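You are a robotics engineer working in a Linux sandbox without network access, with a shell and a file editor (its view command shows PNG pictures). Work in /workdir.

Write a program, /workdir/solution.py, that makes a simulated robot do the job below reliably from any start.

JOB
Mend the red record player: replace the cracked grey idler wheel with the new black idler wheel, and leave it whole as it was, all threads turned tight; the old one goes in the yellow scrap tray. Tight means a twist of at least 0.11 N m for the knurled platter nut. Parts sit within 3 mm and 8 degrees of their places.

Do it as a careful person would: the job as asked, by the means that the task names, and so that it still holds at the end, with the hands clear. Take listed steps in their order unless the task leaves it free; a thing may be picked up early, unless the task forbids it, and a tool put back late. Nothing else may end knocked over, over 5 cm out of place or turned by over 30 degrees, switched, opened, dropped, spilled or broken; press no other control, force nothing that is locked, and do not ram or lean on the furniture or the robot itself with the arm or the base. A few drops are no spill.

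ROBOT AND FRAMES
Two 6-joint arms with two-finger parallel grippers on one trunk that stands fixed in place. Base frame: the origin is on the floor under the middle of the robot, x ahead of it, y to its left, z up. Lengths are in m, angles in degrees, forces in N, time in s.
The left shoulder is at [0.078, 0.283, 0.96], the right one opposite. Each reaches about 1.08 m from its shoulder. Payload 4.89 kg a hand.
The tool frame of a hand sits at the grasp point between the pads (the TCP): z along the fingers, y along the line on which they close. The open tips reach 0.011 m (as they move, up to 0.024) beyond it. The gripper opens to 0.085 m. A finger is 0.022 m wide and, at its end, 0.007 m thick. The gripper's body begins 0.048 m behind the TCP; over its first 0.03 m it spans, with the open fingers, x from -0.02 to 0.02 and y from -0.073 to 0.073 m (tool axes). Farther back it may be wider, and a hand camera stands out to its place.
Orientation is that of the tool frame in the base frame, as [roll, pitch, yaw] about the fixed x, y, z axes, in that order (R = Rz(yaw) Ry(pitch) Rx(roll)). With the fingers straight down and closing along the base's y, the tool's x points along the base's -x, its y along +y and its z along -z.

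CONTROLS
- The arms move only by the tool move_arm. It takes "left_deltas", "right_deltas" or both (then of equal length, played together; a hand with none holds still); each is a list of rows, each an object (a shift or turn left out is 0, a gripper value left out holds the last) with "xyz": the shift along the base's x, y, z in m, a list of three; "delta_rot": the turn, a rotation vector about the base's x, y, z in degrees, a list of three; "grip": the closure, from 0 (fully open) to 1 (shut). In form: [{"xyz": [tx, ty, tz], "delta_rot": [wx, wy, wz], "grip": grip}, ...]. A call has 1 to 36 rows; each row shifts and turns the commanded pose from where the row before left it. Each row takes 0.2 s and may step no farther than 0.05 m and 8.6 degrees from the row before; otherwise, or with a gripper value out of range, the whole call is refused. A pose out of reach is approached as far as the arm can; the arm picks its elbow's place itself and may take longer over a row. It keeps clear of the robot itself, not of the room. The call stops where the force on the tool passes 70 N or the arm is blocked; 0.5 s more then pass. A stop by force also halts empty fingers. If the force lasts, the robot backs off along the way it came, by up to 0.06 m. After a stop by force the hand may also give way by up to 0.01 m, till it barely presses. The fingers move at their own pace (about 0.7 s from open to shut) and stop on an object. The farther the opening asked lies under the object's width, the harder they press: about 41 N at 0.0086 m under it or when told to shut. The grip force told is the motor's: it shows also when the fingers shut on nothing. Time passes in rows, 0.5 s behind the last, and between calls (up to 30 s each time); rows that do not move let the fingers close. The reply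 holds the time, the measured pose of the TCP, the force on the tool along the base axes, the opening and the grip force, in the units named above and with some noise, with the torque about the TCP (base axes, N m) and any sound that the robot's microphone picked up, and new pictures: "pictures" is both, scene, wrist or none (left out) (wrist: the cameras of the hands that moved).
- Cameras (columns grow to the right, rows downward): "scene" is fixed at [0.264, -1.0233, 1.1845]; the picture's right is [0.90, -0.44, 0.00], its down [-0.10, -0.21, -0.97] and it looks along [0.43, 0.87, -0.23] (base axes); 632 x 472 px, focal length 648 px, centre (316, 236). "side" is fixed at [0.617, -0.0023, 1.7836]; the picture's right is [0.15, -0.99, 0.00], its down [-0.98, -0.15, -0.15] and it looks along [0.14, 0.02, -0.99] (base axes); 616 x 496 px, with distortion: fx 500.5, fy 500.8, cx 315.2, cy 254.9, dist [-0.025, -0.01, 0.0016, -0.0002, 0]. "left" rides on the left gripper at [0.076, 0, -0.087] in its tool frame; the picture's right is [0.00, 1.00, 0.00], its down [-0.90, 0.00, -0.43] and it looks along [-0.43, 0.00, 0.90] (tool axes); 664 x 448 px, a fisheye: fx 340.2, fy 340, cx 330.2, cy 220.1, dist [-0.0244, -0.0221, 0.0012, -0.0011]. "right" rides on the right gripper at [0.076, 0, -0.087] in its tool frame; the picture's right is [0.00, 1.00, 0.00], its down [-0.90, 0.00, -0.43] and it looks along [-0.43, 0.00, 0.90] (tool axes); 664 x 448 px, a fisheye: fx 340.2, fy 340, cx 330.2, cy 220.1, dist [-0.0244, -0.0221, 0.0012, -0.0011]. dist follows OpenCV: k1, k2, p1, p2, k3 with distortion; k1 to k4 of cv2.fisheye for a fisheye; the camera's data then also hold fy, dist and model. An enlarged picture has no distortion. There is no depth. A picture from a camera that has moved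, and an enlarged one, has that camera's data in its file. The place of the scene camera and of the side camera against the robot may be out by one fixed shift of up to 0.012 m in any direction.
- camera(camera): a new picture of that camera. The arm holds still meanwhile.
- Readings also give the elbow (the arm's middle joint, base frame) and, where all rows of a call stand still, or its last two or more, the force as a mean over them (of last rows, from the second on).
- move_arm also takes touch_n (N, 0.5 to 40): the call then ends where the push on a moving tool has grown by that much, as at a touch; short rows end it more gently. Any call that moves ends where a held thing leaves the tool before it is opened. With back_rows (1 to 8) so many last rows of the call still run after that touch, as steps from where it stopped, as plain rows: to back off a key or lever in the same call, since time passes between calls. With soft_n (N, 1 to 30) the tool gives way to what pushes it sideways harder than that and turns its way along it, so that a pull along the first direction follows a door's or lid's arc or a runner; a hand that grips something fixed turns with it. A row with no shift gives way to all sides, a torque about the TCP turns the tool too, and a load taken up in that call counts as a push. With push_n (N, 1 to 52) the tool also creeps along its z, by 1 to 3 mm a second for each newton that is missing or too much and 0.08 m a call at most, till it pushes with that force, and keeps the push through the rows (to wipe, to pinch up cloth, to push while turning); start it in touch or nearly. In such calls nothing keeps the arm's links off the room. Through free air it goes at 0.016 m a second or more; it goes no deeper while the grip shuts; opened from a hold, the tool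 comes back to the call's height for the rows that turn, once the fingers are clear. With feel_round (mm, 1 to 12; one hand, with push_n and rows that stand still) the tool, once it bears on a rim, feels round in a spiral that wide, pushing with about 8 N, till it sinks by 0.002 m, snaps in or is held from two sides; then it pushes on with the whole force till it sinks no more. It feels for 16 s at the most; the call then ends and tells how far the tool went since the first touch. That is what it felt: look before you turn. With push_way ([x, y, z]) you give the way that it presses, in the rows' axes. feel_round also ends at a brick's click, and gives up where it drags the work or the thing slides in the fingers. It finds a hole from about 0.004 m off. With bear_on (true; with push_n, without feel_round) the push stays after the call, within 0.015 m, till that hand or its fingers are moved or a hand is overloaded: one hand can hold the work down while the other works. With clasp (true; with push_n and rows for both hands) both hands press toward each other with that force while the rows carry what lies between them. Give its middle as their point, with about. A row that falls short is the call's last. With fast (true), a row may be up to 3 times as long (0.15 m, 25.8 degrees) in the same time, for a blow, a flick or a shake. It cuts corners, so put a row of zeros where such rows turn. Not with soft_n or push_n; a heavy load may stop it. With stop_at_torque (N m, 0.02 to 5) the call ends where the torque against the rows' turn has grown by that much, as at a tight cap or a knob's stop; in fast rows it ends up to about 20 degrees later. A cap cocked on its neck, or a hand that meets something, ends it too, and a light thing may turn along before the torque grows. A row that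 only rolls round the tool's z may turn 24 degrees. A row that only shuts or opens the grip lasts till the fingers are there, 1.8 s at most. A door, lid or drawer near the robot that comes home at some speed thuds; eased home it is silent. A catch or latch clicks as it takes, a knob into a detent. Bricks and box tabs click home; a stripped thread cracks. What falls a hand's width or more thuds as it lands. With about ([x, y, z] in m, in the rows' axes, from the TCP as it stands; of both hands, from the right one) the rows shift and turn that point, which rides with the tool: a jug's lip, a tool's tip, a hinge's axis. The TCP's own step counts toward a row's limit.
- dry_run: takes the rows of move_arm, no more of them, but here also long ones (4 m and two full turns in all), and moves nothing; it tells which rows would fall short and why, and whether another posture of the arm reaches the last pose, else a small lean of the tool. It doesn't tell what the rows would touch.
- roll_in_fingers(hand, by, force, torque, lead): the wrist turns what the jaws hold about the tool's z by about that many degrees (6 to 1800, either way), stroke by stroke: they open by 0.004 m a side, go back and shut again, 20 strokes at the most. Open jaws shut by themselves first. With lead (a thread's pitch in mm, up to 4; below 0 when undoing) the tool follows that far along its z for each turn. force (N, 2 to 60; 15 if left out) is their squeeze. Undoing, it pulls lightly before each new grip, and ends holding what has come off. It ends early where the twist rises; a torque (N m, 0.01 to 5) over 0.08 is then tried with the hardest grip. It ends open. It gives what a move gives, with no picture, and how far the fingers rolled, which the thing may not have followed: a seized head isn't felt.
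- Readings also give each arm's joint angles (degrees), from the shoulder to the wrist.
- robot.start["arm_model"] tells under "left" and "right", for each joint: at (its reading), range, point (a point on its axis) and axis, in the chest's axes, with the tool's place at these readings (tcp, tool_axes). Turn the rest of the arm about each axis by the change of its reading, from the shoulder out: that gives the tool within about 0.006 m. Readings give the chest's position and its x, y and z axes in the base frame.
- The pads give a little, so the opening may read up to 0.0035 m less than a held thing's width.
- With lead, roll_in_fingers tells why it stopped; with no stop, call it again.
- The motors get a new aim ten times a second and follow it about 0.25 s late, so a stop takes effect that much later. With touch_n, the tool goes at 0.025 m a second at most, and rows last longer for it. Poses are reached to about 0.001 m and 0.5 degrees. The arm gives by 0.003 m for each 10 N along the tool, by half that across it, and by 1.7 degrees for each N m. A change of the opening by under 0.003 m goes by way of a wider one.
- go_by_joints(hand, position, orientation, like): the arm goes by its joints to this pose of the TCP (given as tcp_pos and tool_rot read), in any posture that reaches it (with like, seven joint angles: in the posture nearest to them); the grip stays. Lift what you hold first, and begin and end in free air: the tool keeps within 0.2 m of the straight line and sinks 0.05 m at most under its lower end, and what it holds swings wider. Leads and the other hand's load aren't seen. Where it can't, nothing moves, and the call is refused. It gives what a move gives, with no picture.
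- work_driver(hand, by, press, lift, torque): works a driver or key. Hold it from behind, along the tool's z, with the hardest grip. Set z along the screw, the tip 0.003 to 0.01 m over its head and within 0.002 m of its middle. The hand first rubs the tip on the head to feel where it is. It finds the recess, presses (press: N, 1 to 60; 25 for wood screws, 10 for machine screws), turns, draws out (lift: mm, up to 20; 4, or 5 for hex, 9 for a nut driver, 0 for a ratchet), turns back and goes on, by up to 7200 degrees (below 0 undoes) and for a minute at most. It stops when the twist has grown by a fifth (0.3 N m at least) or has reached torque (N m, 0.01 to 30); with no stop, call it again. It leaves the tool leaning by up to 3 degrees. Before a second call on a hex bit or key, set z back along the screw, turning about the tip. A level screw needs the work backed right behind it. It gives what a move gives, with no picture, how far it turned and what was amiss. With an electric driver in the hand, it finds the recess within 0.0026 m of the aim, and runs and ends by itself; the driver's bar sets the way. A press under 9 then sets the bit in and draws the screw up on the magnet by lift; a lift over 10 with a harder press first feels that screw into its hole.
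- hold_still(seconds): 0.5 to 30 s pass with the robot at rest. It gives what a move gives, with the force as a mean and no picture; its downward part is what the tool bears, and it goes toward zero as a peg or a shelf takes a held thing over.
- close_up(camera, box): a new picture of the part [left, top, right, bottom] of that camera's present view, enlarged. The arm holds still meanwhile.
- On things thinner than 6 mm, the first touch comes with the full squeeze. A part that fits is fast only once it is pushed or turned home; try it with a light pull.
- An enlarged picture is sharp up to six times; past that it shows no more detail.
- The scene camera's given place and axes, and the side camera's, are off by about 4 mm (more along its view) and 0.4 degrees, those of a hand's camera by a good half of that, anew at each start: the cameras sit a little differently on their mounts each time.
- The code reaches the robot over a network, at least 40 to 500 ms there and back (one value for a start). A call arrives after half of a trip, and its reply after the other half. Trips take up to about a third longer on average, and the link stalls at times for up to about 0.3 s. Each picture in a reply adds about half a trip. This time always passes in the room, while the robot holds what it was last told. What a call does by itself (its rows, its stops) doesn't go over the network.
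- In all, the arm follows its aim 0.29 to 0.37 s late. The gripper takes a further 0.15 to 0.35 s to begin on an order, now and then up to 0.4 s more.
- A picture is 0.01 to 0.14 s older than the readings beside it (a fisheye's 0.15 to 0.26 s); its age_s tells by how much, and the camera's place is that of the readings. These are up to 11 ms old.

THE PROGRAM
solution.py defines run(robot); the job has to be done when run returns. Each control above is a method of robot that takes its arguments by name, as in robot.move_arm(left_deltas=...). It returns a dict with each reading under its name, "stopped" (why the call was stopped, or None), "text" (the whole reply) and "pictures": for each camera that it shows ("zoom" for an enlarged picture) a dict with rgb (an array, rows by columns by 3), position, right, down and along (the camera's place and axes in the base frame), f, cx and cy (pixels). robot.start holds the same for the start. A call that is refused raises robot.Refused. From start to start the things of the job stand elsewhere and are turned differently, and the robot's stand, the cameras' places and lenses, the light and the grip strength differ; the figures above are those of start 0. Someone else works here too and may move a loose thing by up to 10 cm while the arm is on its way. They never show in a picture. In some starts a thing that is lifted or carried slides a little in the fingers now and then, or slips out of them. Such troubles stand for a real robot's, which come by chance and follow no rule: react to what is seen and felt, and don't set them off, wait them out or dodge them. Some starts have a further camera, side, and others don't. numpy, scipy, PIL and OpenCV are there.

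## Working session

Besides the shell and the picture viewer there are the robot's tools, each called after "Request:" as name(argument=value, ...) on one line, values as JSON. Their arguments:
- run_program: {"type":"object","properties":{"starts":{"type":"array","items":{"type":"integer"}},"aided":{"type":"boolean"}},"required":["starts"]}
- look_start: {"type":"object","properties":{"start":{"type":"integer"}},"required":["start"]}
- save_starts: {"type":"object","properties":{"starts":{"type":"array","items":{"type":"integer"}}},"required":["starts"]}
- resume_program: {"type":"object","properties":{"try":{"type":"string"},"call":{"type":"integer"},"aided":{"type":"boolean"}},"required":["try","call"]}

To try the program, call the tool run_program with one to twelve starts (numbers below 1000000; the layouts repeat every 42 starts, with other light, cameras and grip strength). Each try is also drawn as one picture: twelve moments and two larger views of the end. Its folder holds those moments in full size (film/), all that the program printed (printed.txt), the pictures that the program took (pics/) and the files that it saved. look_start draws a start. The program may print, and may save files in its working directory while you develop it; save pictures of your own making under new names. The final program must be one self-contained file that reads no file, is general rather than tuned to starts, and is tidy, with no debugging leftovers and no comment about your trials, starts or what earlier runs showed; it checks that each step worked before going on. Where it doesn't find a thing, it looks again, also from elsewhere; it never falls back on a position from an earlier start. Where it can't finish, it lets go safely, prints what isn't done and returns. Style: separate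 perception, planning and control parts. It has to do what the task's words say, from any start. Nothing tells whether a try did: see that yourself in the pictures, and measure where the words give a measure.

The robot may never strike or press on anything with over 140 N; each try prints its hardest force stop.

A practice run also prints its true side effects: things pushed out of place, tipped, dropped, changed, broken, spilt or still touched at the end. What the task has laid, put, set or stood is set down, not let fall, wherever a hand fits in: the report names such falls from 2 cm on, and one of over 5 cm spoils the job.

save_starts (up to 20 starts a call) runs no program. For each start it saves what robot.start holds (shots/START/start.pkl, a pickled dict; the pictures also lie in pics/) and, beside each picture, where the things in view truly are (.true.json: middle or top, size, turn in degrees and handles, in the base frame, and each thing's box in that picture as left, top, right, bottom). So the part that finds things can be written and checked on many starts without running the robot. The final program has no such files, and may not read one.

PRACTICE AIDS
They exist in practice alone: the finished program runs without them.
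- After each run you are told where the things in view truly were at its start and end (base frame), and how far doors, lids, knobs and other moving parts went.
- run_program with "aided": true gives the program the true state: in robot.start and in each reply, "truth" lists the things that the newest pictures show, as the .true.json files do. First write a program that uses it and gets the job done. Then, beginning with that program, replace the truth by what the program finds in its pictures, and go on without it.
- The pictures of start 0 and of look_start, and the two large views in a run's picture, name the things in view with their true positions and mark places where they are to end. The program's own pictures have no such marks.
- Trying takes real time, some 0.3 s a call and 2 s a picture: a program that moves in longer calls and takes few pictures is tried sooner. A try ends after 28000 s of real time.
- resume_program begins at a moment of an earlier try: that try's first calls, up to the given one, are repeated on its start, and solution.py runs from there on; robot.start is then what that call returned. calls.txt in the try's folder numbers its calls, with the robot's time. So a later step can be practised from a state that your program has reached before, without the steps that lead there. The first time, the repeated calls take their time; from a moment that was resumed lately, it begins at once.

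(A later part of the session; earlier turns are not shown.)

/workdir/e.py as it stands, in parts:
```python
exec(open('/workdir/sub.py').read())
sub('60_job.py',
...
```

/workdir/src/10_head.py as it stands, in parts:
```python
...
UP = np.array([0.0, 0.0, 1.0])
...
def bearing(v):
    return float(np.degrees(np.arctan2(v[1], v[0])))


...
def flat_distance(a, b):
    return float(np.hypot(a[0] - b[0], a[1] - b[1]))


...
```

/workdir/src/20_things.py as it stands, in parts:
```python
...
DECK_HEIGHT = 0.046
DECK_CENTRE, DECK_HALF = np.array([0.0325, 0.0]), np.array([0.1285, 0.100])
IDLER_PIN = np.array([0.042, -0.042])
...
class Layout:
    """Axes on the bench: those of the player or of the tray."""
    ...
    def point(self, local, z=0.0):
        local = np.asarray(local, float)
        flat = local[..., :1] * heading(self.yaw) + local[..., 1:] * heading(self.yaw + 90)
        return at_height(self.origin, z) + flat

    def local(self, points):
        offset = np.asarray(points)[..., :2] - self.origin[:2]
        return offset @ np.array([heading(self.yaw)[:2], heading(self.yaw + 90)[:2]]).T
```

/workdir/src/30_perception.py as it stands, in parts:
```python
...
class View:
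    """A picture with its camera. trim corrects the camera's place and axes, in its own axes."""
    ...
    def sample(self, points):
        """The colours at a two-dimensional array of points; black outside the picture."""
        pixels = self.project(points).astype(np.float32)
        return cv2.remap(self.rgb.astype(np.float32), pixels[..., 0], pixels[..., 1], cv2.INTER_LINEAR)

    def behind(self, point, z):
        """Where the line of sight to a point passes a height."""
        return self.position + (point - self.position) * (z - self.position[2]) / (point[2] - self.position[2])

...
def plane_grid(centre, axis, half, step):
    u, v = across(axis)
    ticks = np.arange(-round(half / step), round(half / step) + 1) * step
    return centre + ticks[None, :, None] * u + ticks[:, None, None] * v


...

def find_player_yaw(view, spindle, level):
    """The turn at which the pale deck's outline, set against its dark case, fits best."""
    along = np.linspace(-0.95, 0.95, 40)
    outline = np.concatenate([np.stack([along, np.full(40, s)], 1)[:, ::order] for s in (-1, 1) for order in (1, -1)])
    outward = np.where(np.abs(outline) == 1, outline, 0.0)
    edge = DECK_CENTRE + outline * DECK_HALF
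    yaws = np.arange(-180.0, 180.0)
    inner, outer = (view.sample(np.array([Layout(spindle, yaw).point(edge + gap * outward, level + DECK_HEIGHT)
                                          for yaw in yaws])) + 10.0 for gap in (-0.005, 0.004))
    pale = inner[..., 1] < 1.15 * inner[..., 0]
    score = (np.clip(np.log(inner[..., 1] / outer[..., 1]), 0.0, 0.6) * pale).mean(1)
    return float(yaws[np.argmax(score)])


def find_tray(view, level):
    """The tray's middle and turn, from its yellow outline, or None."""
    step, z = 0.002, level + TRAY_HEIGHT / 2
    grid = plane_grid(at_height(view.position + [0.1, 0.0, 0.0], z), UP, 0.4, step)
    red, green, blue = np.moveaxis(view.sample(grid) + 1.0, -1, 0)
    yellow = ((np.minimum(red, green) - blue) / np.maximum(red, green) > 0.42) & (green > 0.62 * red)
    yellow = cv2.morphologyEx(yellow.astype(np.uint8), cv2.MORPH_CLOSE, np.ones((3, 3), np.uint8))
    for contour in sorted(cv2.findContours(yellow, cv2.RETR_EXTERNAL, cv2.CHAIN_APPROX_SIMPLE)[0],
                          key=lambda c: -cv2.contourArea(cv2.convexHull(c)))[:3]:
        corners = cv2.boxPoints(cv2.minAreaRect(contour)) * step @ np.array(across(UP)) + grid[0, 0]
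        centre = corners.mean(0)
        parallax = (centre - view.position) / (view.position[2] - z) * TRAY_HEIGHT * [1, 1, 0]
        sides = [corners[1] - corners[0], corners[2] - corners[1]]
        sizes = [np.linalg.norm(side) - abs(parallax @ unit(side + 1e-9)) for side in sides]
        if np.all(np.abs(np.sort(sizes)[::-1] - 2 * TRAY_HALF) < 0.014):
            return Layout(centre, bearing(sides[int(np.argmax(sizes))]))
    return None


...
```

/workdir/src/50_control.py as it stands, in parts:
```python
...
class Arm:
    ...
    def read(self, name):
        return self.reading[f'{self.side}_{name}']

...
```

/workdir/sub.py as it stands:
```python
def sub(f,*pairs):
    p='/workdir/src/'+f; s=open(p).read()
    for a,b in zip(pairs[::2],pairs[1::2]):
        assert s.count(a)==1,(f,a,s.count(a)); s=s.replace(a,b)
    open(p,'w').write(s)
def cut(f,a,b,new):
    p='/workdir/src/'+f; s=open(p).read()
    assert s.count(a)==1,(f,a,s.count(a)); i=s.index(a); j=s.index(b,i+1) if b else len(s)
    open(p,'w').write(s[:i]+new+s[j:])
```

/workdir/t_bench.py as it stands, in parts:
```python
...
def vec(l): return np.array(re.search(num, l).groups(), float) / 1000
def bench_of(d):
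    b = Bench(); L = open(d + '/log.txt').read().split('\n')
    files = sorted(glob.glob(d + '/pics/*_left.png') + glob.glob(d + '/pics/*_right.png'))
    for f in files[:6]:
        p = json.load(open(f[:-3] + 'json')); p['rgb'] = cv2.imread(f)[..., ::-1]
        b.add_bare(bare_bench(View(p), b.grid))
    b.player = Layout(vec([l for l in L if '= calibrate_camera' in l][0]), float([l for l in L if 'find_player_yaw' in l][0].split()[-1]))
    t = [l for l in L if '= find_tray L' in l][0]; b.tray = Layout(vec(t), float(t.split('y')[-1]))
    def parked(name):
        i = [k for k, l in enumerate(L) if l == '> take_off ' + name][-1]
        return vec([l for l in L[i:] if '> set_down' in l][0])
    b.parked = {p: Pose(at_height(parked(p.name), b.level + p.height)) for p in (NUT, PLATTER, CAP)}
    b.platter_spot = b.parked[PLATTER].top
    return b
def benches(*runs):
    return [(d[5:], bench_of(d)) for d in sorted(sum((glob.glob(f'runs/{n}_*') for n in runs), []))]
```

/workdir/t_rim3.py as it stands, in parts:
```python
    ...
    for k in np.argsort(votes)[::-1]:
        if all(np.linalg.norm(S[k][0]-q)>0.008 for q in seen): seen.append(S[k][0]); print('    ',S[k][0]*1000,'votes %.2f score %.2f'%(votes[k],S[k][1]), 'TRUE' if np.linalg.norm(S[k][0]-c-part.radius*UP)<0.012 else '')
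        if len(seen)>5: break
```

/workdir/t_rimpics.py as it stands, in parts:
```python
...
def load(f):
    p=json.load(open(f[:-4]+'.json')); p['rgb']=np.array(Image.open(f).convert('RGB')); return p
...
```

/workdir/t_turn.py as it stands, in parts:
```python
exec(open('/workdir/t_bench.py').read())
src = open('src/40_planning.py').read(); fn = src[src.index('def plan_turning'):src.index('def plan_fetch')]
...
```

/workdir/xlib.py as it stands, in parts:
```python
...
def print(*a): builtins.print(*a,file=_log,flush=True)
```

View /workdir/m.png

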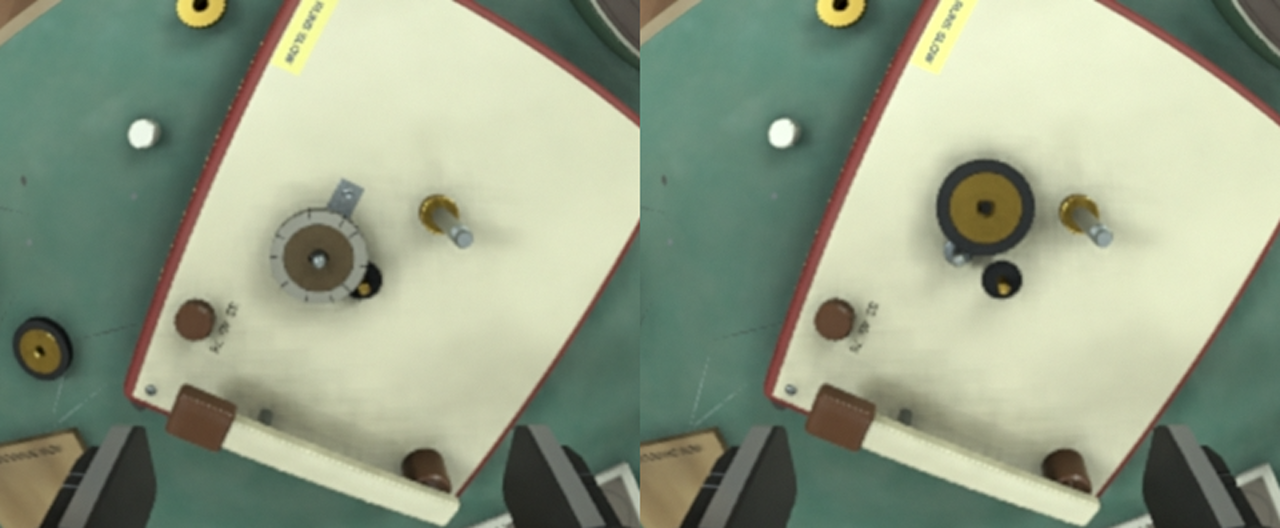

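```bash
cd /workdir && python - <<'EOF'
exec(open('/workdir/sub.py').read())
cut('30_perception.py', "def find_player_yaw", "def find_tray", '''def deck_contrast(view, spindles, yaw, level, reach=0.0045):
    """For each place of the spindle: how well the outline of the pale deck, set against its dark case, fits."""
    along = np.linspace(-0.95, 0.95, 40)
    outline = np.concatenate([np.stack([along, np.full(40, s)], 1)[:, ::order] for s in (-1, 1) for order in (1, -1)])
    outward = np.where(np.abs(outline) == 1, outline, 0.0)
    edge, axes = DECK_CENTRE + outline * DECK_HALF, Layout(np.zeros(3), yaw)
    places = np.reshape(spindles, (-1, 1, 3)) * [1, 1, 0]
    inner, outer = (view.sample(places + axes.point(edge + gap * outward, level + DECK_HEIGHT)) + 10.0
                    for gap in (-reach, reach))
    pale = inner[..., 1] < 1.15 * inner[..., 0]
    return (np.clip(np.log(inner[..., 1] / outer[..., 1]), 0.0, 0.6) * pale).mean(1)


def find_player_yaw(view, spindle, level):
    return float(max(range(-180, 180), key=lambda yaw: deck_contrast(view, spindle, yaw, level)[0]))


def find_player_again(view, last, level):
    """The player's place and turn, from the outline of its deck, if that is near where it was; else None."""
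    spindles = plane_grid(last.origin, UP, 0.12, 0.006).reshape(-1, 3)
    yaws = last.yaw + np.arange(-60, 61, 3)
    scores = np.array([deck_contrast(view, spindles, yaw, level) for yaw in yaws])
    turn, place = np.unravel_index(np.argmax(scores), scores.shape)
    found = Layout(spindles[place], yaws[turn])
    for step in (0.001, 0.0005, 0.0002):
        spindles = plane_grid(found.origin, UP, 4 * step, step).reshape(-1, 3)
        yaws = found.yaw + np.arange(-4, 5) * 500 * step
        scores = np.array([deck_contrast(view, spindles, yaw, level, 0.001 + step) for yaw in yaws])
        turn, place = np.unravel_index(np.argmax(scores), scores.shape)
        found = Layout(spindles[place], yaws[turn])
    return found, scores.max()


''')
EOF
cat > t_deck.py <<'EOF'
exec(open('/workdir/t_bench.py').read())
rng = np.random.default_rng(0)
for d in sorted(sum((glob.glob(f'runs/{n}_*') for n in sys.argv[1:]), [])):
    L = open(d + '/log.txt').read().split('\n')
    c = [l for l in L if '= calibrate_camera' in l][0]; origin = vec(c); trim = np.array(c[c.rindex('[') + 1:c.rindex(']]')].split(), float) / 1000
    level = origin[2] - 0.105
    pin = vec([l for l in L if '> note_post idler cap' in l][0]); yaw = bearing(pin - origin) + 45
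    for f in sorted(glob.glob(d + '/pics/*_left.png'))[1:]:
        p = json.load(open(f[:-3] + 'json')); p['rgb'] = cv2.imread(f)[..., ::-1]; v = View(p, trim)
        centre = Layout(origin, yaw).point(DECK_CENTRE, level + 0.046)
        off = flat_distance(v.behind(v.position + v.axes[:, 2], centre[2]), centre)
        if off > 0.16: continue
        t = time.time(); found, s = find_player_again(v, Layout(origin + [*rng.uniform(-0.07, 0.07, 2), 0], yaw + rng.uniform(-30, 30)), level)
        print(d[5:], f[-12:-9], 'off %.2f' % off, 'score %.2f' % s, 'spindle', ((found.origin - origin)[:2] * 1000).round(1), 'local', (Layout(origin, yaw).local(found.origin) * 1000).round(1), 'pin', ((found.point(IDLER_PIN) - pin)[:2] * 1000).round(1), 'yaw %.1f' % ((found.yaw - yaw + 180) % 360 - 180), '%.1fs' % (time.time() - t), flush=True)
EOF
python t_deck.py 033 | head -40
```

```text
033_start51 014 off 0.07 score 0.49 spindle [ 0.5 -0.4] local [0.1 0.6] pin [-0.3 -0.8] yaw 0.2 3.6s
033_start52 014 off 0.07 score 0.44 spindle [-0.2 -0.8] local [0.8 0.4] pin [-0.9 -0.7] yaw -0.2 4.1s
033_start53 014 off 0.04 score 0.40 spindle [-0.9 -0.3] local [-0.1 -0.9] pin [-1.2 -0.8] yaw -0.1 3.7s
033_start54 014 off 0.11 score 0.41 spindle [-0.4 -1.9] local [ 1.7 -1. ] pin [-0.7 -2.6] yaw 0.1 3.8s
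033_start55 014 off 0.07 score 0.45 spindle [-0.5 -1.3] local [ 0.6 -1.3] pin [-0.9 -2. ] yaw -0.5 3.9s
033_start56 016 off 0.03 score 0.43 spindle [-0.6 -0.6] local [ 0.2 -0.8] pin [-1.  -1.2] yaw -0.2 3.8s
033_start56 170 off 0.15 score 0.50 spindle [ 0.3 -0.1] local [0.2 0.2] pin [-0.1 -0.8] yaw -0.2 3.8s
033_start57 014 off 0.05 score 0.40 spindle [ 0.1 -0.1] local [0.  0.1] pin [-0.6 -0.6] yaw 0.3 3.8s
033_start59 014 off 0.07 score 0.41 spindle [-0.5 -0.7] local [ 0.7 -0.5] pin [-1.4 -1.1] yaw -0.3 3.4s
033_start60 015 off 0.11 score 0.35 spindle [-0.1 -0.7] local [ 0.7 -0. ] pin [-0.5 -1.3] yaw 0.2 3.5s
033_start61 014 off 0.06 score 0.37 spindle [0.2 0.2] local [-0.3  0.2] pin [-0.3 -0.1] yaw -0.1 3.5s
033_start62 014 off 0.07 score 0.38 spindle [ 0.1 -1.4] local [1.4 0.1] pin [-0.4 -1.8] yaw -0.0 3.4s
033_start63 012 off 0.15 score 0.43 spindle [0.  0.8] local [-0.8 -0.3] pin [-0.7  0.3] yaw 0.1 3.8s
```

Request:
run_program(starts=[0], aided=true)

```text
start 0: the program ran to its end; ended at 12 s after 30 calls; force stops 0; side effects: none; picture: runs/043_start0/film.png
truly, at the start (base frame, m): red record player middle [0.819, 0.198, 0.78], turned -48.0 degrees; black idler wheel middle [0.94, -0.222, 0.734], turned -83.0 degrees; record platter middle [0.798, 0.222, 0.802], turned -48.0 degrees; knurled platter nut middle [0.798, 0.222, 0.828], turned -48.0 degrees; player scrap top [0.696, -0.094, 0.734], turned -92.0 degrees; yellow scrap tray middle [0.696, -0.094, 0.744], turned -92.0 degrees; new spares board middle [0.841, -0.071, 0.734], turned -88.0 degrees
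truly, at the end (base frame, m): red record player middle [0.819, 0.198, 0.78], turned -48.0 degrees; black idler wheel middle [0.94, -0.222, 0.734], turned -83.0 degrees; record platter middle [0.798, 0.222, 0.802], turned -48.0 degrees; knurled platter nut middle [0.798, 0.222, 0.828], turned -48.0 degrees; player scrap top [0.696, -0.094, 0.734], turned -92.0 degrees; yellow scrap tray middle [0.696, -0.094, 0.744], turned -92.0 degrees; new spares board middle [0.841, -0.071, 0.734], turned -88.0 degrees
37
42 uint8 (664, 664, 3)
42 uint8 (664, 664, 3)
42 uint8 (664, 664, 3)
```

```bash
cd /workdir && ls && cat build.sh && cat hook.py && wc -l src/* && diff -r src src_bak038
```

```text
__pycache__
both.py
build.sh
dev0.py
dev1.py
dev2.py
e.py
flip.py
hook.py
inj.sh
inject.py
lint.py
m.png
m_scene.png
mont.py
ov.py
pics
rep.sh
rim.py
runs
shots
show.sh
solution.py
solution_023.py
src
src_bak021
src_bak023
src_bak024
src_bak027
src_bak029
src_bak030
src_bak033
src_bak038
start0
sub.py
t_bench.py
t_cap.py
t_cap2.py
t_carve.py
t_centre.py
t_coarse.py
t_deck.py
t_eval.py
t_fine.py
t_looks.py
t_mem.py
t_neg.py
t_pics.py
t_plan.py
t_radii.py
t_reach.py
t_rec.py
t_rim.py
t_rim2.py
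t_rim3.py
t_rimpics.py
t_show.py
t_turn.py
t_u2.py
t_under.py
t_urad.py
t_wall.py
t_wrist.py
t_wrist2.py
truth.py
xlib.py
#!/bin/bash
cd /workdir; cat src/*.py > solution.py; [ "$1" = final ] || cat hook.py >> solution.py; python -m py_compile solution.py && python lint.py; date


# ---- development logging ----
import traceback as _tb, time as _time
np.set_printoptions(precision=1, suppress=True, linewidth=220)
_log = open('log.txt', 'w')
_depth = [0]
_calls = [0]
def _p(*a): print(' ' * _depth[0] + ' '.join(str(x) for x in a), file=_log, flush=True)
def _s(v):
    if isinstance(v, Part): return v.name + ' (rim)' * v.on_rim
    if isinstance(v, Arm): return v.side
    if isinstance(v, Pose): return 'P%s t%.1f' % (v.top * 1000, v.tilt) + (' f%.0f' % v.facing if v.facing else '')
    if isinstance(v, Frame):
        y, a = yaw_and_axis(v.rotation); return 'F%s y%.0f t%.0f' % (v.position * 1000, y, angle_between(a, UP))
    if isinstance(v, Layout): return 'L%s y%.1f' % (v.origin * 1000, v.yaw)
    if isinstance(v, np.ndarray): return str(v * 1000)
    if isinstance(v, float): return '%.4g' % v
    if isinstance(v, (list, tuple)): return '[' + ', '.join(_s(x) for x in v[:3]) + ']'
    if isinstance(v, (dict, View, Bench)) or callable(v): return '.'
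    return str(v)
def _wrap(f, name, skip, enter=True):
    def g(*a, **k):
        if enter: _p('>', name, *[_s(x) for x in a[skip:]])
        _depth[0] += 1
        try:
            r = f(*a, **k)
        except Trouble as e:
            if not getattr(e, 'told', 0): _p('!! TROUBLE', e, '@call', _calls[0]); e.told = 1
            raise
        finally:
            _depth[0] -= 1
        if r is not None or not enter: _p('=', name, _s(r))
        return r
    return g
for _n, _f in list(vars(Mender).items()):
    if callable(_f) and _n not in ('__init__', 'travel', 'rest', 'note', 'views_around', 'steps', 'left_grasp', 'attempt', 'regrip_nut', 'nut_is_free'):
        setattr(Mender, _n, _wrap(_f, _n, 1))
_al = Mender.align_right_camera
def _al2(self):
    _al(self); _p('right trim', _s(self.right.trim))
Mender.align_right_camera = _al2
_looks = []
_truth = [None]
def _keep(f, name):
    def g(picture, trim, part, expected, *a):
        r = f(picture, trim, part, expected, *a)
        _looks.append(dict(fn=name, call=_calls[0], part=part.name, trim=trim, expected=(expected.top, expected.axis), args=a, result=r and (r.top, r.axis), truth=_truth[0],
                           pic={**picture, 'rgb': cv2.imencode('.jpg', picture['rgb'], [1, 97])[1]}))
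        import pickle; pickle.dump(_looks, open('looks.pkl', 'wb'))
        return r
    return g
for _n in ('follow_part', 'recognise_part', 'find_held_part'):
    globals()[_n] = _keep(globals()[_n], _n)
for _n in ('follow_part', 'recognise_part', 'find_held_part', 'calibrate_camera', 'find_tray', 'find_player_yaw', 'spot_candidates'):
    globals()[_n] = _wrap(globals()[_n], _n, 9, False)
_fit = fit_pose
def fit_pose(*a, **k):
    r = _fit(*a, **k); _p('. fit', _s(r[0]), 'support %.2f' % r[1]); return r
class _Robot:
    def __init__(s, robot): s._r = robot; s.start = robot.start; s.Refused = robot.Refused
    def __getattr__(s, name):
        def g(**k):
            r = getattr(s._r, name)(**k); _calls[0] += 1
            if name == 'move_arm':
                h = 'left' if 'left_deltas' in k else 'right'
                fr = Frame(np.array(r[h + '_tcp_pos']), Rotation.from_euler('xyz', r[h + '_tool_rot'], degrees=True))
                extra = [l for l in r['text'].split('\n') if not l.startswith(('left_', 'right_', 'chest', 't:', 'left joints', 'right joints', 'stopped'))]
                _p('#%d t%.0f' % (_calls[0], r['t']), h[0], len(k[h + '_deltas']), {a: b for a, b in k.items() if 'deltas' not in a} or '', _s(fr),
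                   'f', r[h + '_contact_force'], 'tz', r[h + '_wrist_torque'][2], 'gap %.1f' % (r[h + '_finger_gap'] * 1000), (r['stopped'] or '')[:90], ' | '.join(extra)[:200])
            else:
                _p('#%d' % _calls[0], name, k); _truth[0] = r.get('truth')
                for t in r.get('truth') or []:
                    if name == 'close_up' and any(n in t['name'] for n in ('nut', 'platter', 'wheel', 'cap')) and abs(View(r['pictures']['zoom']).project(np.array(t['centre'])) - 330).max() < 330:
                        _p('   T', t['name'], t.get('centre'), t.get('foot_top_z'))
            return r
        return g
_run = run
def run(robot):
    try:
        _run(_Robot(robot))
    except Exception:
        _p(_tb.format_exc()); raise
    import resource; _p('cpu', round(_time.process_time()), 'MB', resource.getrusage(resource.RUSAGE_SELF).ru_maxrss // 1024)
   54 src/10_head.py
  114 src/20_things.py
  393 src/30_perception.py
  366 src/40_planning.py
  148 src/50_control.py
  547 src/60_job.py
 1622 total
diff -r src/30_perception.py src_bak038/30_perception.py
332,333c332,333
< def deck_contrast(view, spindles, yaw, level, reach=0.0045):
<     """For each place of the spindle: how well the outline of the pale deck, set against its dark case, fits."""
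---
> def find_player_yaw(view, spindle, level):
>     """The turn at which the pale deck's outline, set against its dark case, fits best."""
337,340c337,340
<     edge, axes = DECK_CENTRE + outline * DECK_HALF, Layout(np.zeros(3), yaw)
<     places = np.reshape(spindles, (-1, 1, 3)) * [1, 1, 0]
<     inner, outer = (view.sample(places + axes.point(edge + gap * outward, level + DECK_HEIGHT)) + 10.0
<                     for gap in (-reach, reach))
---
>     edge = DECK_CENTRE + outline * DECK_HALF
>     yaws = np.arange(-180.0, 180.0)
>     inner, outer = (view.sample(np.array([Layout(spindle, yaw).point(edge + gap * outward, level + DECK_HEIGHT)
>                                           for yaw in yaws])) + 10.0 for gap in (-0.005, 0.004))
342,362c342,343
<     return (np.clip(np.log(inner[..., 1] / outer[..., 1]), 0.0, 0.6) * pale).mean(1)
< 
< 
< def find_player_yaw(view, spindle, level):
<     return float(max(range(-180, 180), key=lambda yaw: deck_contrast(view, spindle, yaw, level)[0]))
< 
< 
< def find_player_again(view, last, level):
<     """The player's place and turn, from the outline of its deck, if that is near where it was; else None."""
<     spindles = plane_grid(last.origin, UP, 0.12, 0.006).reshape(-1, 3)
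<     yaws = last.yaw + np.arange(-60, 61, 3)
<     scores = np.array([deck_contrast(view, spindles, yaw, level) for yaw in yaws])
<     turn, place = np.unravel_index(np.argmax(scores), scores.shape)
<     found = Layout(spindles[place], yaws[turn])
<     for step in (0.001, 0.0005, 0.0002):
<         spindles = plane_grid(found.origin, UP, 4 * step, step).reshape(-1, 3)
<         yaws = found.yaw + np.arange(-4, 5) * 500 * step
<         scores = np.array([deck_contrast(view, spindles, yaw, level, 0.001 + step) for yaw in yaws])
<         turn, place = np.unravel_index(np.argmax(scores), scores.shape)
<         found = Layout(spindles[place], yaws[turn])
<     return found, scores.max()
---
>     score = (np.clip(np.log(inner[..., 1] / outer[..., 1]), 0.0, 0.6) * pale).mean(1)
>     return float(yaws[np.argmax(score)])
```

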